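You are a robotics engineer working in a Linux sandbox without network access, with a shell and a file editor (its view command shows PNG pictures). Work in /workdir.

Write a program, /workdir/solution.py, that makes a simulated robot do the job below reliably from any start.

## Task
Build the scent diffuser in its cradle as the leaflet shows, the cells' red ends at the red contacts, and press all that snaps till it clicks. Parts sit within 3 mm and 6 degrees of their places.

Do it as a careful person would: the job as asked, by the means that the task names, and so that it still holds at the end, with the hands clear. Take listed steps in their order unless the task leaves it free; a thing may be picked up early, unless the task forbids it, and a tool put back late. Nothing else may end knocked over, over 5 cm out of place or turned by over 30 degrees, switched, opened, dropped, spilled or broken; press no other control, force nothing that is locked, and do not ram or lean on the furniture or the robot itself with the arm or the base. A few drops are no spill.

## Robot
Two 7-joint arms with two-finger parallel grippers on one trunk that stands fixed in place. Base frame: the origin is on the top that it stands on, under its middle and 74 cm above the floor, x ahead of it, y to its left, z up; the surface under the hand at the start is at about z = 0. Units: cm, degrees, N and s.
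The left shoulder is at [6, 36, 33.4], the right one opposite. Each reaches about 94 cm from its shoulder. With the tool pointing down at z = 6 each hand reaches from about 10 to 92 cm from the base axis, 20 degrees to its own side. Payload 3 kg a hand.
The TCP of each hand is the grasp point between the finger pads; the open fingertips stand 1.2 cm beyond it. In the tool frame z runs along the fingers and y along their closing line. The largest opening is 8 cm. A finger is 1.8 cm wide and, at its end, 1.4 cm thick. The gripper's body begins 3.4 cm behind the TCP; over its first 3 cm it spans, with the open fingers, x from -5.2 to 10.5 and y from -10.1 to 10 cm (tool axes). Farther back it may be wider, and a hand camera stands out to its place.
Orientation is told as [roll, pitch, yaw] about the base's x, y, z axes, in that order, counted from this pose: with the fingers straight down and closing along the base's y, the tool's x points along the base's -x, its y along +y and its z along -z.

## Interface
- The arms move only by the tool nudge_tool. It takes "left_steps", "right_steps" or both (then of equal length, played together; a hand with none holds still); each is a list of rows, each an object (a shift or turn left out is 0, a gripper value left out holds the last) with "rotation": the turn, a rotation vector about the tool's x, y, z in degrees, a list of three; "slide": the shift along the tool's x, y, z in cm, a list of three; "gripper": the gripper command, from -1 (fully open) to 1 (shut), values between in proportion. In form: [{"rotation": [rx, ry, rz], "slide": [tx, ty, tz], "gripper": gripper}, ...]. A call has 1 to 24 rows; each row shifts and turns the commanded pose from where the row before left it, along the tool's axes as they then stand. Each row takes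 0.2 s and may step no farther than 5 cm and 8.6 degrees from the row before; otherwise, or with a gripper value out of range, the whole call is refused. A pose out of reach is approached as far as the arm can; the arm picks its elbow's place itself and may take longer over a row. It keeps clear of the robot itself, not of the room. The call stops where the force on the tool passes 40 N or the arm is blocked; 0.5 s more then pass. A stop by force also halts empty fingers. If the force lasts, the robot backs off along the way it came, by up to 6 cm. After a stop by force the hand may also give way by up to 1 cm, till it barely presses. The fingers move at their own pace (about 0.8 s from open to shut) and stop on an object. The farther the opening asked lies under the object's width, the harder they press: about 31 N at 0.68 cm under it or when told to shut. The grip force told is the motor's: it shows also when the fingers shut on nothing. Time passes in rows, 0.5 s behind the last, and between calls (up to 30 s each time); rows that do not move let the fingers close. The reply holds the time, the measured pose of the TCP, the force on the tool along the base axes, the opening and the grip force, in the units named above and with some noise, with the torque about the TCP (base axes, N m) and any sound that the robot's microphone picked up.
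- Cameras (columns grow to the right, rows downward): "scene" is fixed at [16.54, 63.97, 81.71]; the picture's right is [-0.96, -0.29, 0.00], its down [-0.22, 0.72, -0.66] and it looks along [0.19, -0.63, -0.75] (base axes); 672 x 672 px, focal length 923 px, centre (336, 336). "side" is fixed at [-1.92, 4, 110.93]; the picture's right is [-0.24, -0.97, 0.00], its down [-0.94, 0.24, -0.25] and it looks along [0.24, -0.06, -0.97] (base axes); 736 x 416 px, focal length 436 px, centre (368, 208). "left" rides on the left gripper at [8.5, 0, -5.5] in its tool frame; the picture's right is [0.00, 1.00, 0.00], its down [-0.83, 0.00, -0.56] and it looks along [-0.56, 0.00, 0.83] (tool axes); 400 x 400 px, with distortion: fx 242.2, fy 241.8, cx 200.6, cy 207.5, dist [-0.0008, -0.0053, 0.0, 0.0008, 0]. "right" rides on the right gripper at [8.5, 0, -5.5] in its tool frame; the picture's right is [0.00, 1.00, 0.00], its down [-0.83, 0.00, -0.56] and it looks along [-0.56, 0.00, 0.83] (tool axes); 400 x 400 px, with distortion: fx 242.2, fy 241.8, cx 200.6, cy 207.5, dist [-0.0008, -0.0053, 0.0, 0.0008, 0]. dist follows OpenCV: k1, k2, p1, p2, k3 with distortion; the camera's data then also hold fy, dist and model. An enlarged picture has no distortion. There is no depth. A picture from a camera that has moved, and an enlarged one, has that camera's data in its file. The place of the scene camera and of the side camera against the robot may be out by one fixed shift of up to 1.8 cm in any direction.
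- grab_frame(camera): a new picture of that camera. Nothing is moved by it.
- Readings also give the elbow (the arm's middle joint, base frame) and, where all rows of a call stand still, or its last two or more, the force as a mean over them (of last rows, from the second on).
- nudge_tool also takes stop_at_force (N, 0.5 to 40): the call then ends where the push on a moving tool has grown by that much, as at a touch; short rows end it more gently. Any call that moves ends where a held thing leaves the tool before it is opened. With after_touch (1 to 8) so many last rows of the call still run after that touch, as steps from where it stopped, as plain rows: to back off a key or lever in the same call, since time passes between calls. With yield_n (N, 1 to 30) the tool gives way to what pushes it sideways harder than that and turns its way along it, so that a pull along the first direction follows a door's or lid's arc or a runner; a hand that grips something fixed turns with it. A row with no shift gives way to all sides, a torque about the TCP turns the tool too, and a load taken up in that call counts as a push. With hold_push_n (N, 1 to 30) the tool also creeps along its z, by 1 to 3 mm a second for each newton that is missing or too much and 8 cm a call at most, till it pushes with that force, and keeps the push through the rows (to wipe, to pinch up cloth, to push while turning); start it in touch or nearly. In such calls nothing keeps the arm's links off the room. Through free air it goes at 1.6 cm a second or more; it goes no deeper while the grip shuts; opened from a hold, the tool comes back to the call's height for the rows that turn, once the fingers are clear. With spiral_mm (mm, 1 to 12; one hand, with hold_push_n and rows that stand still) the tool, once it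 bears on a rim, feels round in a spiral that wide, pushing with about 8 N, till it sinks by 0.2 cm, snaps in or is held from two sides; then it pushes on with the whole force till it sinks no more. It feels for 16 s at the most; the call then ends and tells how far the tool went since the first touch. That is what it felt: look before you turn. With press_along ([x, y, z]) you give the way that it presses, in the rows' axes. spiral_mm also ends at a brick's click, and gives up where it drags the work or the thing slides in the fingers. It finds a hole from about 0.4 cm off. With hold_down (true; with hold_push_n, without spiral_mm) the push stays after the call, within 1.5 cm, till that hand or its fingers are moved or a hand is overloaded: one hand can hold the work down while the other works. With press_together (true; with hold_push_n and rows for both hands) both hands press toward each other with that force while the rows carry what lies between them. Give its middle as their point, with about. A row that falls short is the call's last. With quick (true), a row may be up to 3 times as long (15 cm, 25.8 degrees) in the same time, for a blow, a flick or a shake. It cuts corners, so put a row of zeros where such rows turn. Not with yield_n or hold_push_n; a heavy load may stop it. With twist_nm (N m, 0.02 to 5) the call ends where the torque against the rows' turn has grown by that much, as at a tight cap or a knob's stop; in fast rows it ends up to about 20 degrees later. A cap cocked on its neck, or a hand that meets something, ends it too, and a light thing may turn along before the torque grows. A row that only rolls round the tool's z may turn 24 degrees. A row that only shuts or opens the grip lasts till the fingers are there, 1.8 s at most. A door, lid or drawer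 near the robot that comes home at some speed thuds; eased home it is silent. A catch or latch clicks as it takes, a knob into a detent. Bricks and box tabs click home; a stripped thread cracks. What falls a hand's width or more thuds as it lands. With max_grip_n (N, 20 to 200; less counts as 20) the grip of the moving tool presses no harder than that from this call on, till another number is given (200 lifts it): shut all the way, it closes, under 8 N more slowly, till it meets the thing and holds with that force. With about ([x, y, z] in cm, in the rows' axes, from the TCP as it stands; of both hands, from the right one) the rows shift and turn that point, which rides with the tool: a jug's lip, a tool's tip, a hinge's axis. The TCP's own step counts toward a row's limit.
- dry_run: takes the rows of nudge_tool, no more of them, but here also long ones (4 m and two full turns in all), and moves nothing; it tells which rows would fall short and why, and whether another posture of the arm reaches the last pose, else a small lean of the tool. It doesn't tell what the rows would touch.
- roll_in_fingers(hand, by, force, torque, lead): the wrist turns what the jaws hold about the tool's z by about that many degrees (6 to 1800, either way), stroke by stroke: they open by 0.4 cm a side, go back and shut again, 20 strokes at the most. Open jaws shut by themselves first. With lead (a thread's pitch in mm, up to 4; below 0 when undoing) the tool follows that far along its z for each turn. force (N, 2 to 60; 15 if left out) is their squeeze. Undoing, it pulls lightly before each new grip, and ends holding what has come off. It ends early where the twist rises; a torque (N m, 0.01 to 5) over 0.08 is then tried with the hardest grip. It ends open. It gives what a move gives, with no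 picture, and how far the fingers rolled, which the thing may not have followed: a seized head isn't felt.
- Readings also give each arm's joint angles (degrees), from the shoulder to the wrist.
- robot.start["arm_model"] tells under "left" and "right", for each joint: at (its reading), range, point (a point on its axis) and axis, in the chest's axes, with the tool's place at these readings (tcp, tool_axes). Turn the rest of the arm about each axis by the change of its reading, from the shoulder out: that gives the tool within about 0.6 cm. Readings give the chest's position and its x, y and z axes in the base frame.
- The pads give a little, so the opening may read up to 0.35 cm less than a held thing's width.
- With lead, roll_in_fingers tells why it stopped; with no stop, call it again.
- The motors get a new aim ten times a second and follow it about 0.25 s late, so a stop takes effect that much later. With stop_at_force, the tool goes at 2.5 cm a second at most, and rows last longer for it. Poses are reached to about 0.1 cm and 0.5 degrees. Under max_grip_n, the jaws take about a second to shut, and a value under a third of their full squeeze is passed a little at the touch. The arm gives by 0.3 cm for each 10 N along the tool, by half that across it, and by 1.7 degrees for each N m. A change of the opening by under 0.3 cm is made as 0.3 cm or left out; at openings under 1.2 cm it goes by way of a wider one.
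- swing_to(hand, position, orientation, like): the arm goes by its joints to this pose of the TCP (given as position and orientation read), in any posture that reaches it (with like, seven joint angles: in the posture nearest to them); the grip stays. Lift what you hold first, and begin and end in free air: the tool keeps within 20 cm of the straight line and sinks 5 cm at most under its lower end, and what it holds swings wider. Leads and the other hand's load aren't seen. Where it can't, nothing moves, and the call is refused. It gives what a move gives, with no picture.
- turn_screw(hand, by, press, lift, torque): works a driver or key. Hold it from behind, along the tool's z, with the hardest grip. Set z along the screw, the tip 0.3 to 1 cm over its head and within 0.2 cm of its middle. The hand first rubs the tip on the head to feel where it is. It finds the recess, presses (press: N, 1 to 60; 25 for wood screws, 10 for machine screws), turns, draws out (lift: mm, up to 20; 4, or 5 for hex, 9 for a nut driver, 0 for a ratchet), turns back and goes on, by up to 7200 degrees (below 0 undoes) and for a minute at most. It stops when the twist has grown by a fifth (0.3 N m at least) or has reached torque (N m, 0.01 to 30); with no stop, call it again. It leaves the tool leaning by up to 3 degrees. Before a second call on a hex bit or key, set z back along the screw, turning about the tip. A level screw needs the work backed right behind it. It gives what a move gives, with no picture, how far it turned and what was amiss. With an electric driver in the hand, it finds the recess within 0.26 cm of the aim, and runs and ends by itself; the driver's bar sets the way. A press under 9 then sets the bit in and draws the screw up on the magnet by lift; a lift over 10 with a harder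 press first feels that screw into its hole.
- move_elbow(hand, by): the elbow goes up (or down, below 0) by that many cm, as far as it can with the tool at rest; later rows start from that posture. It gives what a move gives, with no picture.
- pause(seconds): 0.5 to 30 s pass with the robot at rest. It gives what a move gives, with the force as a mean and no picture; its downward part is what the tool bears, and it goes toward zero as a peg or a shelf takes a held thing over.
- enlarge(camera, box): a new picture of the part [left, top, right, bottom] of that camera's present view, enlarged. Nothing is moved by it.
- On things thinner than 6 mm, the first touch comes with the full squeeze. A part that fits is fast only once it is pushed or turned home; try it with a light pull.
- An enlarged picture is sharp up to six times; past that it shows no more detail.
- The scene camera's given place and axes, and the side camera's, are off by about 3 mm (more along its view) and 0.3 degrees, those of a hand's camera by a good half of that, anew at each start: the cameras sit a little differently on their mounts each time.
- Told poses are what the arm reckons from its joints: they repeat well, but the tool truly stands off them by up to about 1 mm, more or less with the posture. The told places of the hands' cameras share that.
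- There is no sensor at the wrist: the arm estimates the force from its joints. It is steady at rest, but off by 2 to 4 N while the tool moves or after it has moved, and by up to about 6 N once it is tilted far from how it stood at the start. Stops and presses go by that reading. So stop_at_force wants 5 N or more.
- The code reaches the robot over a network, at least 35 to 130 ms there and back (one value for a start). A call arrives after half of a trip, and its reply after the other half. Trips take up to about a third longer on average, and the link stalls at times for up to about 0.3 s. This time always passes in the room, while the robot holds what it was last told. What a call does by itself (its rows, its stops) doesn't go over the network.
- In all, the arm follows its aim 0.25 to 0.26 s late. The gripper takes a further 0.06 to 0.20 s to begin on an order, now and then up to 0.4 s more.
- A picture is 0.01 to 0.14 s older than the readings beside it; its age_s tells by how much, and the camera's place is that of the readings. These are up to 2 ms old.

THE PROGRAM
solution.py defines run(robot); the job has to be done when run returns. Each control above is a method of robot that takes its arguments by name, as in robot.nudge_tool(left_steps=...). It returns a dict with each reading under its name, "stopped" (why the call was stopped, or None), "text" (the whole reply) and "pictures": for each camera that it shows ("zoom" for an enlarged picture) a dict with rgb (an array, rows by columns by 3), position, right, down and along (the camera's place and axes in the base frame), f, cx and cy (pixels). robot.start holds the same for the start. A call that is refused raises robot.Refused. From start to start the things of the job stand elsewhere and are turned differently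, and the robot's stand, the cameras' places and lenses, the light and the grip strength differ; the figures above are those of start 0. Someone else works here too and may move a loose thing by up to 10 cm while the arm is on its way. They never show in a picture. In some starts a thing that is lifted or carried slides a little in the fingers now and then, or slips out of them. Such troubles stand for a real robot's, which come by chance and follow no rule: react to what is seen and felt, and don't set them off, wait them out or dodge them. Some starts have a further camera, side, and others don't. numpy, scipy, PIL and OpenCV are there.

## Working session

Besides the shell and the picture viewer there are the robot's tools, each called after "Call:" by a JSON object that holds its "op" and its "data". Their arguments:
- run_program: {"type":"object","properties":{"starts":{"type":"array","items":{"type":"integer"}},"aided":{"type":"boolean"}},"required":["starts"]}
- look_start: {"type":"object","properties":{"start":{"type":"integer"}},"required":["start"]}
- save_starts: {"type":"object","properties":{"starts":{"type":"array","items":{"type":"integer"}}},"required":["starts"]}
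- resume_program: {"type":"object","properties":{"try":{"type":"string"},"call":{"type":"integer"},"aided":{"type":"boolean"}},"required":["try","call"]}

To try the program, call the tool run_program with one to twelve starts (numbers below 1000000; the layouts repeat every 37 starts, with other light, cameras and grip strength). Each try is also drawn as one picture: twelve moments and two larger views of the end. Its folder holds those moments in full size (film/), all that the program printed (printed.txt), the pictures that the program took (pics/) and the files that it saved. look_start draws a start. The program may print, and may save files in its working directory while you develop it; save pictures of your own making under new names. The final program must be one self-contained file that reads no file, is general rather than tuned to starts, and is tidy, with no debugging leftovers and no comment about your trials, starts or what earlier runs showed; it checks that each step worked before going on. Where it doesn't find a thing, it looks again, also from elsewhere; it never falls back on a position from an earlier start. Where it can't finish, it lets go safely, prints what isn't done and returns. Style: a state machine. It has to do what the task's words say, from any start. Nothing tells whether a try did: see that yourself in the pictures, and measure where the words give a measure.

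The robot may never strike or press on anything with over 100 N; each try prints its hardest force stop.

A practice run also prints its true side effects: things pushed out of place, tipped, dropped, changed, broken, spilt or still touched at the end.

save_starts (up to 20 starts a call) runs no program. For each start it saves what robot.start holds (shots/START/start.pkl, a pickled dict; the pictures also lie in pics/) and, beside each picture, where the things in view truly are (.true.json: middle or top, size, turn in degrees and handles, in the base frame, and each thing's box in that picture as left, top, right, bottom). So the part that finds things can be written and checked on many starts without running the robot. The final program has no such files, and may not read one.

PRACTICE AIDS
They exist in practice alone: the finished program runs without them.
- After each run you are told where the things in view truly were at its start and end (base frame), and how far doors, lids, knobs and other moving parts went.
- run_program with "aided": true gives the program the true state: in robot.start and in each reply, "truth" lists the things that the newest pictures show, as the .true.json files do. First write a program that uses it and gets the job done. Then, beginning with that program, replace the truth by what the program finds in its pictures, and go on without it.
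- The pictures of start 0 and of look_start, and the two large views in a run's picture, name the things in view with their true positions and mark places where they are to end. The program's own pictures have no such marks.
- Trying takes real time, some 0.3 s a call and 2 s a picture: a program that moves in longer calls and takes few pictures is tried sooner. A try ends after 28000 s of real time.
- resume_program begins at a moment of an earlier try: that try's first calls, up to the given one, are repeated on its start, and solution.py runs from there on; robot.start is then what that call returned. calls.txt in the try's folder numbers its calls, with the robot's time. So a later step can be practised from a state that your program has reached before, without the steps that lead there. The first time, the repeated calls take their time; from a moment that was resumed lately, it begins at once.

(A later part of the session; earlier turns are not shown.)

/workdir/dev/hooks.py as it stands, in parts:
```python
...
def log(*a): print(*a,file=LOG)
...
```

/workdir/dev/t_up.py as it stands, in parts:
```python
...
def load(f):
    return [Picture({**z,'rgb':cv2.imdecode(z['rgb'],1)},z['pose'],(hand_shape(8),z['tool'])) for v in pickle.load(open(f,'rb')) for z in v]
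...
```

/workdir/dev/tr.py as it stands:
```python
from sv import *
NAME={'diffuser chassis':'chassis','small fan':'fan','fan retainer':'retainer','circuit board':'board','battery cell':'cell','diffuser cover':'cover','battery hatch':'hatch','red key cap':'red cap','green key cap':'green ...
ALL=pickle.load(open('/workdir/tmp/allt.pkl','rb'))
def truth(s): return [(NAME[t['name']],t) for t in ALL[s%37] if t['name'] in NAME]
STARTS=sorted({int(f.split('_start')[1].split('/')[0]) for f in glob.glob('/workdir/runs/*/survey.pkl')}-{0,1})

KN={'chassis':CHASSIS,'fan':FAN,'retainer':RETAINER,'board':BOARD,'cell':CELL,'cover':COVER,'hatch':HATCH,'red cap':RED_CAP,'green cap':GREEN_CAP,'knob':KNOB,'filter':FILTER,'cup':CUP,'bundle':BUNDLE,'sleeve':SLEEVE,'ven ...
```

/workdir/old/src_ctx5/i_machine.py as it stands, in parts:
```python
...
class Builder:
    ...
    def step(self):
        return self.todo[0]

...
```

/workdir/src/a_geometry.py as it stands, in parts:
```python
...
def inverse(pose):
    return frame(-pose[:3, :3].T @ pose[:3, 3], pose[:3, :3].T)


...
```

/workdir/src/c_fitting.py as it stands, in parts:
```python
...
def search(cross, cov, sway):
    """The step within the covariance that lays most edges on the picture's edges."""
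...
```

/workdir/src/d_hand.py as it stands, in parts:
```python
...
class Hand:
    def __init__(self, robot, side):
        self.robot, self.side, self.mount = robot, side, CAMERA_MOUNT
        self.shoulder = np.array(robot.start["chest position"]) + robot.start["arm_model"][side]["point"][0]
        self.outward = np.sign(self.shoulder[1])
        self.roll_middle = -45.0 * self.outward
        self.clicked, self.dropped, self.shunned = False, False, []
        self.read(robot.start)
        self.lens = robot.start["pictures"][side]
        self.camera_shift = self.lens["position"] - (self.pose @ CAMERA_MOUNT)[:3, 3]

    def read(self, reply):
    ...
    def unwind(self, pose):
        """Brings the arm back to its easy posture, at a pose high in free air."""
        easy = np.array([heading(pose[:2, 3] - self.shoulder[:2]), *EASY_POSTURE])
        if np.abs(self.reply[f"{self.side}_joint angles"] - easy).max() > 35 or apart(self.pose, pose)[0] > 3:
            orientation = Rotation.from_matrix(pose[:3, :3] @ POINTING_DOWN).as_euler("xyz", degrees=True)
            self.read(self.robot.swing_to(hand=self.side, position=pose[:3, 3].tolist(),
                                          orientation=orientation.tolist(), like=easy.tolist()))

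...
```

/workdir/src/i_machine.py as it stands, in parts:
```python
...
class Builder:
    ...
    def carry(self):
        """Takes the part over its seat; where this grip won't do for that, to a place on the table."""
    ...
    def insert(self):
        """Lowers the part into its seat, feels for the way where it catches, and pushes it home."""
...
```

```bash
cd /workdir && python - <<'EOF'
import pickle,glob
for f in sorted(glob.glob('shots/*/start.pkl'))[:3]:
    S=pickle.load(open(f,'rb')); print(f,[S['arm_model'][s]['axis'][0] for s in('left','right')])
D=pickle.load(open('runs/033_start101/state_1357.pkl','rb')); print([D['start']['arm_model'][s]['axis'][0] for s in('left','right')],[D['start']['arm_model'][s]['point'][0] for s in('left','right')],D['start']['chest position'])
EOF
cat src/f_finding.py; grep -h "TRUE tube" runs/03[013]*/log.txt | awk '{print $(NF)}' | sort | uniq -c; sed -n 976,984p runs/033_start77/calls.txt
```

```text
shots/0/start.pkl [[0.0, 0.0, -1.0], [0.0, 0.0, 1.0]]
shots/1/start.pkl [[0.0, 0.0, -1.0], [0.0, 0.0, 1.0]]
shots/10/start.pkl [[0.0, 0.0, -1.0], [0.0, 0.0, 1.0]]
[[0.0, 0.0, -1.0], [0.0, 0.0, 1.0]] [[6.0, 36.0, 0.0], [6.0, -36.0, 0.0]] [-0.0, 0.01, 33.4]

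# ----------------------------------------------------------------------------
# Finding things by colour and outline
# ----------------------------------------------------------------------------

ANY = (-9, 9)
COLOURS = {  # ranges of log brightness, blueness and greenness, counted from the table's
    "table": ((-9, 0.6), (-0.27, 0.45), (-0.13, 0.13)),
    "neutral": (ANY, (-0.9, -0.27), (-0.15, 0.15)),
    "dark": ((-9, 0.3), (-0.9, -0.27), (-0.15, 0.15)),
    "grey": ((-0.3, 0.8), (-0.9, -0.3), (-0.15, 0.15)),
    "hazy": ((-0.2, 0.6), (-0.45, -0.11), (-0.15, 0.15)),
    "pale": ((0.25, 9), (-1.0, -0.3), (-0.15, 0.15)),
    "white": ((0.55, 9), (-1.0, -0.3), (-0.15, 0.15)),
    "not white": ((-9, 0.4), ANY, ANY),
    "orange": (ANY, (-9, -1.0), (-0.22, 0.22)),
    "red": (ANY, (-9, -0.85), (-9, -0.22)),
    "lime": (ANY, (-9, -0.75), (0.28, 9)),
    "green": (ANY, (-0.75, -0.05), (0.2, 9)),
    "teal": (ANY, (-0.05, 0.7), (0.17, 9)),
}
BITS = {name: 1 << k for k, name in enumerate(["seen", *COLOURS])}


def colour_bits(picture):
    """For each pixel the colours that it may be; none where the hand is in the way."""
    red, green, blue = np.log(picture.soft + 6).transpose(2, 0, 1)
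    tone = np.dstack([(red + green + blue) / 3, blue - red, green - (red + blue) / 2])
    bluish = (np.abs(tone[..., 1] - 0.74) < 0.41) & (np.abs(tone[..., 2]) < 0.15)
    tone -= np.median(tone[bluish], axis=0) if bluish.mean() > 0.02 else (np.median(tone[..., 0]) - 0.8, 0.55, 0.02)
    bits = np.full(bluish.shape, BITS["seen"], np.uint16)
    for name, ranges in COLOURS.items():
        low, high = np.transpose(ranges)
        bits[cv2.inRange(tone, low.astype(float), high.astype(float)) > 0] |= BITS[name]
    coarse = np.dstack(np.meshgrid(*(np.linspace(0, size - 1, 80) for size in picture.size)))
    hand = hidden_by([picture.hand], picture.on_plane(coarse, 0).reshape(-1, 3), picture.eye, 0.15)
    bits[cv2.resize(hand.reshape(80, 80).astype(np.float32), tuple(picture.size)) > 0] = 0
    return bits


class Grid:
    """Square cells over the table; the pose is that of the first cell."""

    def __init__(self, pose, extent, cell):
        self.pose, self.cell = pose, cell
        self.size = tuple(int(length / cell) + 1 for length in extent)

    def lay(self, image, picture, z):
        """The picture's image as it falls on the cells at this height."""
        lens = np.array([[picture.f, 0, picture.centre[0]], [0, picture.f, picture.centre[1]], [0, 0, 1]])
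        cells = np.c_[self.pose[:3, :2] * self.cell, self.pose[:3, 3] + z * UP - picture.eye]
        return cv2.warpPerspective(image, lens @ picture.pose[:3, :3].T @ cells, self.size,
                                   flags=cv2.INTER_NEAREST | cv2.WARP_INVERSE_MAP)

    def places(self, rows, columns, z=0.0):
        return carry(self.pose, np.stack(np.broadcast_arrays(columns * self.cell, rows * self.cell, z), -1))


def disc(radius):
    return cv2.getStructuringElement(cv2.MORPH_ELLIPSE, (2 * int(round(radius)) + 1,) * 2)


def outline(points):
    return cv2.convexHull(np.round(np.asarray(points)[:, :2] * 16).astype(np.int32))


class Finder:
    """Looks for things on the table in a set of pictures."""

    def __init__(self, pictures, grid):
        self.pictures, self.grid, self.shares = pictures, grid, {}
        self.bits = [colour_bits(picture) for picture in pictures]

    def share(self, colour, z):
        """For each cell the share of its views that show the colour, and whether it is seen at all."""
        key = colour, round(z * 4) / 4
        if key not in self.shares:
            hits, seen = np.zeros((2, *self.grid.size[::-1]), np.float32)
            for picture, bits in zip(self.pictures, self.bits):
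                laid = self.grid.lay(bits, picture, key[1])
                hits += (laid & BITS[colour]) > 0
                seen += laid > 0
            self.shares[key] = hits / np.maximum(seen, 1), np.minimum(seen, 1)
        return self.shares[key]

    @staticmethod
    def mean_under(mask, layer):
        values, seen = (cv2.filter2D(image, -1, mask / np.float32(mask.sum()), borderType=cv2.BORDER_CONSTANT)
                        for image in layer)
        return np.clip(values / np.maximum(seen, 0.6), 0, 1)

    def likeness(self, kind, pose):
        """For each cell how well the colours there suit the kind, lying as in the pose."""
        cell, points = self.grid.cell, carry(pose, kind.shape.skin)
        half = int(np.abs(points[:, :2]).max() / cell) + 6
        foot = cv2.fillConvexPoly(np.zeros((2 * half + 1,) * 2, np.uint8), outline(points / cell + half), 1, shift=4)
        inside, ring = cv2.erode(foot, disc(1)), cv2.dilate(foot, disc(4)) - cv2.dilate(foot, disc(1))
        own, (table, seen) = self.share(kind.colour, points[:, 2].mean()), self.share("table", 0)
        score = self.mean_under(inside, own) * (1 - 0.7 * self.mean_under(ring, own))
        score *= 0.2 + 0.8 * self.mean_under(ring, (np.minimum(2.5 * table, 1), seen)) ** 2
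        for colour, group in itertools.groupby(kind.marks, lambda mark: mark[0]):
            patches = np.zeros_like(foot)
            for _, middle, radius in group:
                x, y, z = carry(pose, middle)
                cv2.circle(patches, (round(x / cell) + half, round(y / cell) + half), round(radius / cell), 1, -1)
            score *= 0.25 + 0.75 * self.mean_under(patches, self.share(colour, z))
        return score

    def guesses(self, kind, count):
        """The likeliest poses of the kind, with their scores."""
        found = []
        for rest in kind.rests:
            period = kind.period if rest[2, 2] > 0.9 else 180
            size = np.abs(carry(rest, kind.shape.skin)[:, :2]).max()
            yaws = np.arange(0, period, np.clip(35 / size, 4, 15)) if period > 72 else [0]
            best, turns = np.zeros((2, *self.grid.size[::-1]), np.float32)
            for yaw in yaws:
                score = self.likeness(kind, flat(yaw=yaw) @ rest)
                turns[score > best] = yaw
                best = np.maximum(best, score)
            for _ in range(count):
                row, column = np.unravel_index(best.argmax(), best.shape)
                place = self.grid.places(row, column)
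                found.append((float(best[row, column]), flat(*place, turns[row, column]) @ rest))
                cv2.circle(best, (int(column), int(row)), int(max(0.7 * size, 1.2) / self.grid.cell), 0, -1)
        return sorted(found, key=lambda guess: -guess[0])

    def nearest_pictures(self, points):
        showing = [picture for picture in self.pictures if picture.shows(picture.project(points)[0]).mean() > 0.15]
        return sorted(showing, key=lambda picture: np.linalg.norm(picture.eye - points.mean(0)))[:5]

    def examine(self, kind, score, pose, propped=False):
        pictures = self.nearest_pictures(carry(pose, kind.shape.skin))
        fit = fit_propped(kind, raised(pose, 0.4), 0.3, pictures) if propped else fit_resting(kind, pose, 0.3, pictures)
        return Thing(kind, fit.pose if propped else levelled(kind, fit.pose), score * fit.support)

    def find(self, kinds, known=(), earlier=(), missed=()):
        """One thing for each entry of the list, as far as they show; no two in one place.

        The places of earlier things are looked at too; a place counts less where a close look has missed the thing.
        """
        candidates = []
        for kind in dict.fromkeys(kinds):
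            guesses = self.guesses(kind, kinds.count(kind) + 3)
            least = max(0.04, 0.3 * guesses[kinds.count(kind) - 1][0])
            guesses += [(0.4, thing.pose) for thing in earlier if thing.kind is kind]
            candidates += [self.examine(kind, score, pose) for score, pose in guesses if score > least]
        candidates = [thing for thing in candidates if thing.rating > 0.03]
        for thing, miss in itertools.product(candidates, missed):
            if thing.kind is miss.kind and overlap(thing, miss) > 0.3:
                thing.rating *= 0.4
        wanted, found = list(kinds), []
        for thing in sorted(candidates, key=lambda thing: -thing.rating):
            rivals = [other for other in [*known, *found] if {thing.kind, other.kind} != {CELL, RACK}]
            if thing.kind in wanted and all(overlap(thing, other) < 0.3 for other in rivals):
                wanted.remove(thing.kind)
                found.append(thing)
        return [self.examine(thing.kind, 1, thing.pose, True) if props_under(thing, [*known, *found]) else thing
                for thing in found]


def levelled(kind, pose):
    """The nearest pose in which the thing lies flat on the table."""
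    rest = max((*kind.rests, END_OVER_END), key=lambda rest: rest[2, :3] @ pose[2, :3])
    return flat(*(pose @ inverse(rest))[:2, 3], 0, heading((pose @ inverse(rest))[:3, 0])) @ rest


def fit_resting(kind, pose, doubt, pictures, blockers=()):
    pose = levelled(kind, pose)
    spin, turns = 15 * doubt, [0]
    if kind.period == 72:
        spin, turns = 7, [0, 18, 36, -18]
    elif kind.period == 0 and abs(pose[2, 2]) > 0.9:
        spin = 0.01
    cov = spread((doubt, doubt, 0.06), (0.15, 0.15, spin))
    return best_fit(fit_shape(kind.shape, pose @ flat(yaw=by), cov, pictures, blockers) for by in turns)


def fit_propped(kind, pose, doubt, pictures, blockers=()):
    """Fits a thing that is round about its x and lies on something."""
    return fit_shape(kind.shape, pose, spread([doubt] * 3, (0.01, 20 * doubt, 15 * doubt), pose[:3, :3]), pictures, blockers)


def overlap(a, b):
    """The share of the smaller footprint that lies in the other."""
    hulls = [cv2.convexHull(thing.points()[:, :2].astype(np.float32)) for thing in (a, b)]
    return cv2.intersectConvexConvex(*hulls)[0] / min(map(cv2.contourArea, hulls))


def props_under(thing, others):
    return [other for other in others if thing.kind is CELL and other.kind is RACK and overlap(thing, other) > 0.01]
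     17 t180
976 869.9 s nudge_tool
977 870.7 s nudge_tool
978 871.4 s nudge_tool
979 872.1 s nudge_tool
980 874.7 s nudge_tool
981 875.4 s nudge_tool
982 876.2 s nudge_tool
983 876.9 s nudge_tool
984 877.6 s nudge_tool
```

```bash
cd /workdir && sed -n 55,150p src/b_shapes.py
```

```text
def fan_shape():
    shape = Shape(0.12).box(both(2.0), both(2.0), (0, 1.0), margin=0.35, posts=False).arc(1.7, 1.0).arc(0.72, 0.95)
    for corner in itertools.product(both(1.6), repeat=2):
        shape.arc(0.2, 1.0, corner)
    return shape


def board_shape():
    shape = Shape(0.12).box(both(2.2), both(2.3), (0, 0.15), margin=0.3, posts=False)
    shape.box(both(0.68), (0.12, 1.48), (0.15, 1.16), foot=False).post(0.3, (1.16, 2.77), (0, 0.8), 0.1, foot=False)
    for a in SIDES:
        shape.arc(0.2, 0.15, (a * 1.6, 1.7)).box((a * 0.664, a * 1.536), (-1.736, -0.864), (0.15, 0.92))
        shape.post(0.22, (0.92, 2.8), (a * 1.1, -1.3), 0.1)
    return shape


def cell_shape():
    body = Shape(0.1).lathe([(0, -2.5), (0.71, -2.5), (0.71, 1.25), (0.71, 2.32), (0, 2.32)])
    return Group((body, frame((0, 0, 0.71), LYING)))


def cover_shape():
    shape = Shape().box(both(8.8), both(2.9), (0, 2.9)).rectangle((-7.98, -3.2), both(2.085), 2.9)
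    shape.lathe([(2.317, 2.9), (2.317, 3.25), (2.2, 3.39), (2.037, 3.29), (2.037, 2.9)], (TURRET_X, 0))
    shape.arc(1.48, 2.9, (TURRET_X, 0)).arc(0.4, 2.9, (0, 0.8))
    for a in SIDES:
        shape.arc(0.32, 2.9, (a * 1.1, -1.3)).arc(0.25, 2.9, (a * 1.1, -2.455))
    return shape


def hatch_shape():
    shape = Shape(0.12).box(both(2.632), both(2.334), (0.5, 0.65), posts=False).box(both(1.35), both(0.596), (0.65, 1.515))
    return shape.rectangle(both(1.265), both(0.51), 1.6).block(both(2.35), both(2.05), (0, 0.5))


def knob_shape():
    return Shape(0.08).lathe([(0, 0), (0.922, 0), (0.922, 0.92), (0.91, 1.5), (0, 1.5)])


def button_shape(radius, height):
    return Shape(0.08).post(radius, (0, height), chamfer=0.125)


def filter_shape(opening=8.0):
    """The soft pad, between fingers that are this far open along its y."""
    shape = Shape(0.12).lathe([(0, 0), (1.85, 0), (1.97, 0.12), (1.97, 0.78), (1.85, 0.9), (0, 0.9)], rims=(2, 3, 4))
    share = (opening + 0.16) / 3.94
    if share < 1:
        stretch, half = (share ** -0.5, share, 1), opening / 2
        shape.points, shape.tangents = shape.points * stretch, unit(shape.tangents * stretch)
        shape.cones, shape.flanks = [(0, 0, half, 0, half, 0.9), (0, 0, half, 0.9, 0, 0.9)], []
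    return shape


def cup_shape():
    profile = [(0, 0), (2.75, 0), (2.75, 1.89), (2.45, 1.89), (2.45, 3.15), (2.355, 3.29), (2.25, 3.29),
               (2.146, 3.13), (2.146, 1.7), (0, 1.7)]
    shape = Shape(0.15).lathe(profile, rims=range(1, 8))
    for k in range(5):
        shape.arc(0.645, 1.89, polar(1.13, 72 * k)).arc(0.34, 1.89, polar(1.13, 72 * k))
    return shape


def bundle_shape():
    shape = Shape(0.1).arc(2.07, 3.78).arc(2.07, 4.09)
    shape.cones += [(0, 0, 1.8, 0.6, 1.8, 5.87), (0, 0, 1.95, 5.87, 1.95, 6.8), (0, 0, 1.95, 6.8, 0, 6.8)]
    for b in SIDES:
        fivefold(shape, [(0.309, b * 0.167), (1.597, b * 1.104)], 6.8)
        fivefold(shape, [(0.41, b * 0.135), (1.52, b * 0.943)], 6.8)
        fivefold(shape, [(1.859, 0), (1.824, b * 0.45), (1.71, b * 0.85)], 6.8)
        fivefold(shape, [(1.9, 0), (1.86, b * 0.45), (1.75, b * 0.85)], 0.86)
        for z in (5.87, 6.8):
            fivefold(shape, [(1.966, 0), (1.922, b * 0.5), (1.806, b * 0.95)], z)
    return shape


class Clear(Shape):
    def hides(self, points, eye, swell=0.0):
        return np.zeros(len(points), bool)


def sleeve_shape():
    return Clear(0.15).lathe([(2.762, 0), (2.762, 6.8)]).arc(2.56, 0).arc(2.56, 6.8)


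def vent_cap_shape():
    profile = [(0, 0), (2.4, 0), (2.4, 0.7), (2.766, 0.7), (2.766, 1.69), (2.466, 2.0), (0, 2.0)]
    shape = Shape(0.12).lathe(profile, rims=(3, 4, 5))
    for b in SIDES:
        fivefold(shape, [(0.68, b * 0.13), (1.35, b * 0.62)], 2.0)
    for k in range(5):
        shape.arc(1.67, 2.0, start=72 * k - 19, end=72 * k + 19)
    return shape
```

```bash
cd /workdir && sed -i 's/easy = np.array(\[heading(pose\[:2, 3\] - self.shoulder\[:2\]), \*EASY_POSTURE\])/easy = np.array([self.sense * heading(pose[:2, 3] - self.shoulder[:2]), *EASY_POSTURE])/; s/^        self.roll_middle = -45.0 \* self.outward/        self.sense = robot.start["arm_model"][side]["axis"][0][2]\n&/' src/d_hand.py && grep -n "sense" src/d_hand.py; ls runs/033_start77/*.pkl | grep -v "/f[0-9]\|state" | head -5 ; ls runs/033_start77/pics | wc -l; ls runs/033_start77/pics | sed -n '1,3p'; sed -n 1,40p dev/t_up.py; cat > tmp/lying.py <<'EOF'
import sys,pickle,cv2,numpy as np
sys.path.insert(0,'/workdir')
exec(''.join(open(f).read() for f in sorted(__import__('glob').glob('/workdir/src/*.py'))))
S=pickle.load(open('/workdir/runs/033_start77/survey1.pkl','rb')); out=[]
for q in sum(S,[]):
    im=cv2.imdecode(q['rgb'],1); p=carry(inverse(q['pose']),np.array([34.2,-86.1,1.9])); u=q['f']*p[:2]/p[2]+(q['cx'],q['cy'])
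    if p[2]>0 and (u>45).all() and (u<np.array(im.shape[1::-1])-45).all():
        u=u.astype(int); pad=cv2.copyMakeBorder(im,90,90,90,90,0); out.append(cv2.resize(pad[u[1]:u[1]+180,u[0]:u[0]+180,::-1],(400,400)))
print(len(out)); cv2.imwrite('/workdir/tmp/m.png',np.hstack(out[:3]))
EOF
python tmp/lying.py
```

```text
72:        self.sense = robot.start["arm_model"][side]["axis"][0][2]
129:        easy = np.array([self.sense * heading(pose[:2, 3] - self.shoulder[:2]), *EASY_POSTURE])
runs/033_start77/found0.pkl
runs/033_start77/found1.pkl
runs/033_start77/found10.pkl
runs/033_start77/found11.pkl
runs/033_start77/found12.pkl
2422
000_left.json
000_left.png
000_right.json
from tr import *
def load(f):
    return [Picture({**z,'rgb':cv2.imdecode(z['rgb'],1)},z['pose'],(hand_shape(8),z['tool'])) for v in pickle.load(open(f,'rb')) for z in v]
if __name__=='__main__':
    P=load('/workdir/runs/030_start42/survey4.pkl'); c=np.array([38.4,-66.7,3.4]); ims=[]
    for p in P:
        u,d=p.project(c)
        if p.shows(u,10):
            red,green,blue=np.log(p.soft+6).transpose(2,0,1); tone=np.dstack([(red+green+blue)/3,blue-red,green-(red+blue)/2])
            bl=(np.abs(tone[...,1]-.74)<.41)&(np.abs(tone[...,2])<.15); tone-=np.median(tone[bl],axis=0); w=int(16*p.f/d)
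            cut=lambda im:cv2.getRectSubPix(im,(w,w),tuple(map(float,u)))
            ims+=[cut(np.clip(p.rgb[...,::-1]*2.,0,255).astype(np.uint8))]+[cv2.applyColorMap(cut(np.clip(128+s*tone[...,k],0,255).astype(np.uint8)),cv2.COLORMAP_JET) for k,s in((0,300),(1,-400))]
    mont(ims,6,200)
1
```

View /workdir/tmp/m.png

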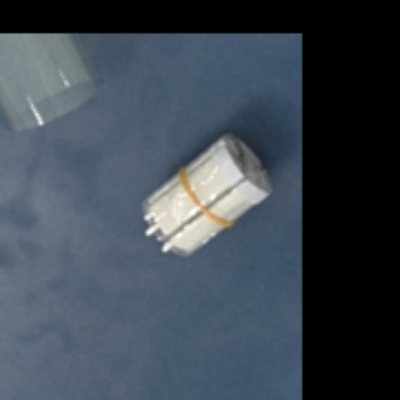

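```bash
cd /workdir && cat > tmp/ev.py <<'EOF'
import glob,re,numpy as np
n=0
for d in sorted(glob.glob('runs/0[23]*')):
    try: L=open(d+'/log.txt').read().split('\n')
    except: continue
    if not any('~' in l or 'TRUE' in l for l in L) or not any('== step 5' in l for l in L): continue
    n+=1; step=''; ev=[]; seen=set()
    for i,l in enumerate(L):
        if l.startswith('=='): step=' '.join(l.split()[3:-6])
        m=re.search(r'~ moved #(\d+) (\w+) ([a-z ]+) \[(.*?)\] y\S+ t(\d+) -> \[(.*?)\] y\S+ t(\d+)',l)
        if m and m[3] not in('stock box','wedge cap'):
            a,b=(np.array(x.split(),float) for x in(m[4],m[6])); dd=np.linalg.norm(a-b)
            if dd>3.2 and (m[3],'m') not in seen and m[2]!='finish': seen.add((m[3],'m')); ev.append(f'M:{m[3].split()[-1]}({m[2][:4]},{dd:.0f},t{m[5]}>{m[7]})')
        m=re.search(r'~ slid #(\d+) \S+ \(held ([\d.]+)s\) (\w+) \[(.*?)\] -> \[(.*?)\] \[(.*?)\] y\S+ t(\d+) w([\d.]+)',l)
        if m and float(m[8])<.5 and (step,'d') not in seen: seen.add((step,'d')); ev.append(f'D:{step.split()[-1]}({m[3][:4]},{m[2]}s,t{m[7]})')
    print(d[5:],' '.join(ev))
print(n)
EOF
python tmp/ev.py | awk 'NF>1 || NR>60 || /^[0-9]+$/' | cut -c1-200
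```

```text
026_start43 D:retainer(carr,7.0s,t0) M:retainer(carr,6,t0>0) M:bundle(carr,4,t180>156) D:sleeve(carr,65.8s,t10)
026_start49 M:cap(appr,5,t0>0)
031_start61 M:chassis(appr,5,t0>0)
031_start62 M:hatch(appr,5,t0>0)
031_start67 D:cover(set_,3.0s,t0) D:cup(carr,9.1s,t0)
031_start68 D:knob(carr,3.9s,t0)
031_start79 M:cover(appr,6,t0>0)
033_start116 D:fan(carr,2.9s,t0) M:board(appr,6,t0>0)
033_start77 M:bundle(gras,11,t180>90)
32
```

```bash
cd /workdir && ls runs/033_start77/pics | awk -F_ '{print $2}' | sort | uniq -c; python - <<'EOF'
import re,glob,cv2,numpy as np,json
d='runs/033_start77/'
calls=[l.split() for l in open(d+'calls.txt')]
k=sum(1 for c in calls if c[0].isdigit() and int(c[0])<=980 and c[-1] in('enlarge','grab_frame'))
print(k,[ (c[0],c[1],c[-1]) for c in calls if c[0].isdigit() and 966<=int(c[0])<=981])
a=cv2.imread(d+'f106_bundle_approach_at.jpg'); print(a.shape)
cv2.imwrite('tmp/m.png',cv2.resize(a,None,fx=.6,fy=.6))
EOF
grep -B1 -A1 "tube bundle" runs/033_start77/log.txt | head -5 | cut -c1-200; ls runs/033_start77/film
```

```text
      1 left.json
      1 left.png
      1 right.json
      1 right.png
      1 scene.json
      1 scene.png
      1 side.json
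      1 side.png
   1207 zoom.json
   1207 zoom.png
343 [('966', '861.6', 'enlarge'), ('967', '862.8', 'move_elbow'), ('968', '862.8', 'dry_run'), ('969', '863.6', 'nudge_tool'), ('970', '867.3', 'nudge_tool'), ('971', '867.4', 'enlarge'), ('972', '867.4', 'enlarge'), ('973', '867.5', 'enlarge'), ('974', '867.5', 'enlarge'), ('975', '869.2', 'nudge_tool'), ('976', '869.9', 'nudge_tool'), ('977', '870.7', 'nudge_tool'), ('978', '871.4', 'nudge_tool'), ('979', '872.1', 'nudge_tool'), ('980', '874.7', 'nudge_tool'), ('981', '875.4', 'nudge_tool')]
(800, 1200, 3)
    TRUE turret cup [5.56 0.11 5.5 ] y143 t0 clicked
== step 14 tube bundle call 966 t 861 real 992
  plan bundle right cost 0.2 at [ 43.8  -80.88   6.59] yaw -11 lean 15 final True call 966
--
     # 980   {'heard': 'thud'} F[-0.6 -1.4  1.8] w4.65
00_0s.png
01_77s.png
02_114s.png
03_184s.png
04_283s.png
05_436s.png
06_600s.png
07_826s.png
08_1028s.png
09_1277s.png
10_1495s.png
11_1774s.png
```

View /workdir/tmp/m.png

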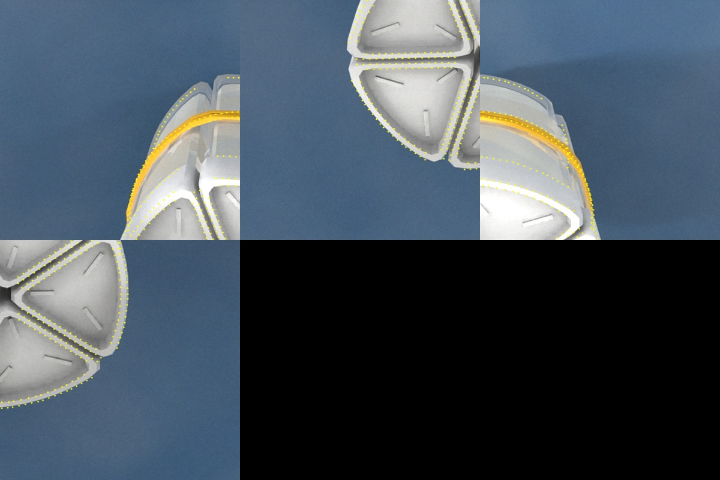

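```bash
cd /workdir && awk '/^class Shape/{p=1} /^class Group/{p=0} p' src/a_geometry.py | grep -v '^$' | head -100; grep -n "LYING =\|def fivefold" -A3 src/*.py | head -12
```

```text
class Shape:
    def __init__(self, pitch=0.2):
        self.pitch = pitch
        self.points, self.tangents = np.zeros((0, 3)), np.zeros((0, 3))
        self.boxes, self.cones, self.flanks = [], [], []
    def _count(self, length, least):
        return max(least, int(length / self.pitch + 0.437))
    def _add(self, points, tangents):
        self.points = np.vstack([self.points, points])
        self.tangents = np.vstack([self.tangents, np.broadcast_to(tangents, points.shape)])
        return self
    def line(self, a, b, margin=0.06):
        a, b = np.array(a, float), np.array(b, float)
        length = np.linalg.norm(b - a)
        share = min(margin / length, 0.3)
        return self._add(a + np.outer(np.linspace(share, 1 - share, self._count(length, 2)), b - a), unit(b - a))
    def loop(self, corners, z, margin=0.06):
        for a, b in zip(corners, corners[1:] + corners[:1]):
            self.line((*a, z), (*b, z), margin)
        return self
    def rectangle(self, x, y, z, margin=0.06):
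        return self.loop([(x[0], y[0]), (x[1], y[0]), (x[1], y[1]), (x[0], y[1])], z, margin)
    def arc(self, radius, z, at=(0, 0), start=0.0, end=360.0):
        count = self._count(np.radians(end - start) * radius, max(2, int((end - start) / 30)))
        angles = start + (np.arange(count) + 0.5) * (end - start) / count
        c, s = polar(1.0, angles)
        return self._add(np.c_[at[0] + radius * c, at[1] + radius * s, np.full(count, z)], np.c_[-s, c, 0 * c])
    def block(self, x, y, z):
        """A box that only hides."""
        self.boxes.append(np.sort([x, y, z], axis=1).T)
        return self
    def box(self, x, y, z, margin=0.06, foot=True, posts=True):
        self.rectangle(x, y, z[1], margin)
        if foot:
            self.rectangle(x, y, z[0], margin)
        if posts:
            for corner in itertools.product(x, y):
                self.line((*corner, z[0]), (*corner, z[1]))
        return self.block(x, y, z)
    def lathe(self, profile, at=(0, 0), rims=None):
        """A turned body; the profile of (radius, z) runs up its outside."""
        for i, (radius, z) in enumerate(profile):
            if radius > 0 and (rims is None or i in rims):
                self.arc(radius, z, at)
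        for (r0, z0), (r1, z1) in zip(profile, profile[1:]):
            self.cones.append((*at, r0, z0, r1, z1))
            if z1 - z0 > 0.25:
                self.flanks.append((*at, r0, z0, r1, z1))
        return self
    def post(self, radius, z, at=(0, 0), chamfer=0.0, foot=True):
        top = [(radius, z[1] - chamfer), (radius - chamfer, z[1])] if chamfer else [(radius, z[1])]
        return self.lathe([(0, z[0]), (radius, z[0]), *top, (0, z[1])], at, (1, 2, 3) if foot else (2, 3))
    @cached_property
    def skin(self):
        """Points all over the surface, about half a cm apart."""
        points = [self.points]
        for low, high in self.boxes:
            x, y = (np.linspace(a, b, 2 + int((b - a) / 0.7)) for a, b in zip(low[:2], high[:2]))
            points.append(list(itertools.product(x, y, high[2:])))
        for x, y, r0, z0, r1, z1 in self.cones:
            for share in np.linspace(0, 1, 2 + int(np.hypot(r1 - r0, z1 - z0) / 0.6)):
                radius = r0 + share * (r1 - r0)
                c, s = polar(radius, np.linspace(0, 360, 4 + int(14 * radius), endpoint=False))
                points.append(np.c_[x + c, y + s, np.full(len(c), z0 + share * (z1 - z0))])
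        points = np.vstack(points)
        return points[np.unique(np.round(points / 0.3), axis=0, return_index=True)[1]]
    def edges(self, eye):
        """Edge points and their directions, with the outlines of round bodies as seen from the eye."""
        points, tangents = [self.points], [self.tangents]
        for x, y, r0, z0, r1, z1 in self.flanks:
            away = max(np.hypot(eye[0] - x, eye[1] - y), 1e-6)
            cosine = (r0 + (r1 - r0) * (eye[2] - z0) / (z1 - z0)) / away
            if abs(cosine) < 1:
                shares = np.linspace(0.15, 0.85, self._count(z1 - z0, 2))
                for side in (-1, 1):
                    c, s = polar(1.0, heading(eye[:2] - (x, y)) + side * np.degrees(np.arccos(cosine)))
                    a, b = np.array([x + r0 * c, y + r0 * s, z0]), np.array([x + r1 * c, y + r1 * s, z1])
                    points.append(a + np.outer(shares, b - a))
                    tangents.append(np.tile(unit(b - a), (len(shares), 1)))
        return np.vstack(points), np.vstack(tangents)
    def hides(self, points, eye, swell=-0.012):
        """Which of the points lie behind one of the solids."""
        rays = eye - points
        reach = np.linalg.norm(rays, axis=1)[:, None]
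        rays = rays / reach
        rays[np.abs(rays) < 1e-9] = 1e-9
        hidden = np.zeros(len(points), bool)
        if self.boxes:
            boxes = np.array(self.boxes) + np.array([-swell, swell])[:, None]
            t = (boxes[None] - points[:, None, None]) / rays[:, None, None]
            enter, leave = t.min(2).max(2), t.max(2).min(2)
            hidden |= ((leave > np.maximum(enter, 0)) & (enter < reach)).any(1)
        if self.cones:
            x, y, r0, z0, r1, z1 = np.array(self.cones, float).T
            px, py, pz = points[:, :1] - x, points[:, 1:2] - y, points[:, 2:] - z0
            dx, dy, dz = rays[:, :1], rays[:, 1:2], rays[:, 2:]
            level = np.abs(z1 - z0) < 1e-6
            t = -pz / dz
            radius = np.hypot(px + t * dx, py + t * dy)
            inside = (radius > np.minimum(r0, r1) - swell - 0.013) & (radius < np.maximum(r0, r1) + swell)
src/b_shapes.py:8:LYING = turn((0, 90, 0))
src/b_shapes.py-9-
src/b_shapes.py-10-
src/b_shapes.py-11-def both(half):
--
src/b_shapes.py:15:def fivefold(shape, corners, z):
src/b_shapes.py-16-    for k in range(5):
src/b_shapes.py-17-        turned = carry(flat(yaw=72 * k), [(*corner, z) for corner in corners])
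src/b_shapes.py-18-        for a, b in zip(turned, turned[1:]):
```

```bash
cd /workdir && wc -l src/*.py && cat build.sh && cat src/b_shapes.py
```

```text
  242 src/a_geometry.py
  150 src/b_shapes.py
  167 src/c_fitting.py
  230 src/d_hand.py
  136 src/e_kit.py
  191 src/f_finding.py
  150 src/g_bench.py
  245 src/h_planning.py
  505 src/i_machine.py
 2016 total
#!/bin/bash
# build.sh final | build.sh [state.pkl [patch.py]]
cd /workdir
if [ "$1" = final ]; then cat src/*.py > solution.py; else
(cat src/*.py; echo "RESUME='${1:+/workdir/$1}'"; cat dev/hooks.py $2) > solution.py; fi
python -m py_compile solution.py && wc -l solution.py

# ----------------------------------------------------------------------------
# The kit. Each part's origin is under its middle; x runs toward the fan
# ----------------------------------------------------------------------------

SIDES = (-1, 1)
TURRET_X = 5.5
LYING = turn((0, 90, 0))


def both(half):
    return -half, half


def fivefold(shape, corners, z):
    for k in range(5):
        turned = carry(flat(yaw=72 * k), [(*corner, z) for corner in corners])
        for a, b in zip(turned, turned[1:]):
            shape.line(a, b, 0.04)


def cradle_shape():
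    shape = Shape().box(both(9.55), both(3.645), (0, 0.58), posts=False)
    for a in SIDES:
        shape.box((a * 9.55, a * 11.65), both(1.18), (0, 0.35), posts=False).block((a * 10.2, a * 11.1), both(0.45), (0, 0.6))
        for x, y in [((8.82, 9.52), both(3.585)), ((5.58, 8.76), (2.936, 3.636)), ((5.58, 8.76), (-3.636, -2.936))]:
            shape.box((a * x[0], a * x[1]), y, (0.6, 1.06))
            shape.box((a * (x[0] + 0.15), a * (x[1] - 0.15)), (y[0] + 0.15, y[1] - 0.15), (1.06, 1.29), foot=False, posts=False)
    return shape


def rack_shape():
    shape = Shape().box(both(3.7), both(2.17), (0, 0.3), posts=False)
    for a, b in itertools.product(SIDES, SIDES):
        across = (b * 1.3, b * 1.9)
        shape.box((a * 1.55, a * 3.25), across, (0.3, 0.7), posts=False)
        shape.box((a * 1.25, a * 1.55), across, (0.3, 1.4), foot=False).box((a * 3.25, a * 3.55), across, (0.3, 1.4), foot=False)
    return shape


def chassis_shape():
    shape = Shape().box(both(8.8), both(2.9), (0, 0.8)).box(both(8.493), both(2.597), (0.8, 0.92), posts=False)
    shape.box(both(8.37), both(2.475), (0.92, 1.1), foot=False, posts=False)
    for a in SIDES:
        for b in SIDES:
            shape.post(0.373, (1.1, 1.4), (TURRET_X + a * 1.6, b * 1.6)).post(0.373, (1.1, 1.9), (a * 1.6, b * 1.7))
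        shape.post(0.167, (1.4, 3.0), (TURRET_X + a * 1.6, a * 1.6), 0.1).post(0.167, (1.9, 2.6), (a * 1.6, 1.7), 0.1)
        for x in (-8.283, -2.917):
            shape.box((x - 0.105, x + 0.105), (a * 0.5, a * 1.7), (1.1, 2.615))
        for x in (-7.0, -4.2):
            clip = (x - 0.29, x + 0.29)
            shape.box(clip, (a * 0.335, a * 1.865), (1.1, 1.49), posts=False)
            shape.box(clip, (a * 0.06, a * 0.335), (1.1, 2.23), foot=False).box(clip, (a * 1.865, a * 2.135), (1.1, 2.23))
    return shape


def fan_shape():
    shape = Shape(0.12).box(both(2.0), both(2.0), (0, 1.0), margin=0.35, posts=False).arc(1.7, 1.0).arc(0.72, 0.95)
    for corner in itertools.product(both(1.6), repeat=2):
        shape.arc(0.2, 1.0, corner)
    return shape


def board_shape():
    shape = Shape(0.12).box(both(2.2), both(2.3), (0, 0.15), margin=0.3, posts=False)
    shape.box(both(0.68), (0.12, 1.48), (0.15, 1.16), foot=False).post(0.3, (1.16, 2.77), (0, 0.8), 0.1, foot=False)
    for a in SIDES:
        shape.arc(0.2, 0.15, (a * 1.6, 1.7)).box((a * 0.664, a * 1.536), (-1.736, -0.864), (0.15, 0.92))
        shape.post(0.22, (0.92, 2.8), (a * 1.1, -1.3), 0.1)
    return shape


def cell_shape():
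    body = Shape(0.1).lathe([(0, -2.5), (0.71, -2.5), (0.71, 1.25), (0.71, 2.32), (0, 2.32)])
    return Group((body, frame((0, 0, 0.71), LYING)))


def cover_shape():
    shape = Shape().box(both(8.8), both(2.9), (0, 2.9)).rectangle((-7.98, -3.2), both(2.085), 2.9)
    shape.lathe([(2.317, 2.9), (2.317, 3.25), (2.2, 3.39), (2.037, 3.29), (2.037, 2.9)], (TURRET_X, 0))
    shape.arc(1.48, 2.9, (TURRET_X, 0)).arc(0.4, 2.9, (0, 0.8))
    for a in SIDES:
        shape.arc(0.32, 2.9, (a * 1.1, -1.3)).arc(0.25, 2.9, (a * 1.1, -2.455))
    return shape


def hatch_shape():
    shape = Shape(0.12).box(both(2.632), both(2.334), (0.5, 0.65), posts=False).box(both(1.35), both(0.596), (0.65, 1.515))
    return shape.rectangle(both(1.265), both(0.51), 1.6).block(both(2.35), both(2.05), (0, 0.5))


def knob_shape():
    return Shape(0.08).lathe([(0, 0), (0.922, 0), (0.922, 0.92), (0.91, 1.5), (0, 1.5)])


def button_shape(radius, height):
    return Shape(0.08).post(radius, (0, height), chamfer=0.125)


def filter_shape(opening=8.0):
    """The soft pad, between fingers that are this far open along its y."""
    shape = Shape(0.12).lathe([(0, 0), (1.85, 0), (1.97, 0.12), (1.97, 0.78), (1.85, 0.9), (0, 0.9)], rims=(2, 3, 4))
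    share = (opening + 0.16) / 3.94
    if share < 1:
        stretch, half = (share ** -0.5, share, 1), opening / 2
        shape.points, shape.tangents = shape.points * stretch, unit(shape.tangents * stretch)
        shape.cones, shape.flanks = [(0, 0, half, 0, half, 0.9), (0, 0, half, 0.9, 0, 0.9)], []
    return shape


def cup_shape():
    profile = [(0, 0), (2.75, 0), (2.75, 1.89), (2.45, 1.89), (2.45, 3.15), (2.355, 3.29), (2.25, 3.29),
               (2.146, 3.13), (2.146, 1.7), (0, 1.7)]
    shape = Shape(0.15).lathe(profile, rims=range(1, 8))
    for k in range(5):
        shape.arc(0.645, 1.89, polar(1.13, 72 * k)).arc(0.34, 1.89, polar(1.13, 72 * k))
    return shape


def bundle_shape():
    shape = Shape(0.1).arc(2.07, 3.78).arc(2.07, 4.09)
    shape.cones += [(0, 0, 1.8, 0.6, 1.8, 5.87), (0, 0, 1.95, 5.87, 1.95, 6.8), (0, 0, 1.95, 6.8, 0, 6.8)]
    for b in SIDES:
        fivefold(shape, [(0.309, b * 0.167), (1.597, b * 1.104)], 6.8)
        fivefold(shape, [(0.41, b * 0.135), (1.52, b * 0.943)], 6.8)
        fivefold(shape, [(1.859, 0), (1.824, b * 0.45), (1.71, b * 0.85)], 6.8)
        fivefold(shape, [(1.9, 0), (1.86, b * 0.45), (1.75, b * 0.85)], 0.86)
        for z in (5.87, 6.8):
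            fivefold(shape, [(1.966, 0), (1.922, b * 0.5), (1.806, b * 0.95)], z)
    return shape


class Clear(Shape):
    def hides(self, points, eye, swell=0.0):
        return np.zeros(len(points), bool)


def sleeve_shape():
    return Clear(0.15).lathe([(2.762, 0), (2.762, 6.8)]).arc(2.56, 0).arc(2.56, 6.8)


def vent_cap_shape():
    profile = [(0, 0), (2.4, 0), (2.4, 0.7), (2.766, 0.7), (2.766, 1.69), (2.466, 2.0), (0, 2.0)]
    shape = Shape(0.12).lathe(profile, rims=(3, 4, 5))
    for b in SIDES:
        fivefold(shape, [(0.68, b * 0.13), (1.35, b * 0.62)], 2.0)
    for k in range(5):
        shape.arc(1.67, 2.0, start=72 * k - 19, end=72 * k + 19)
    return shape
```

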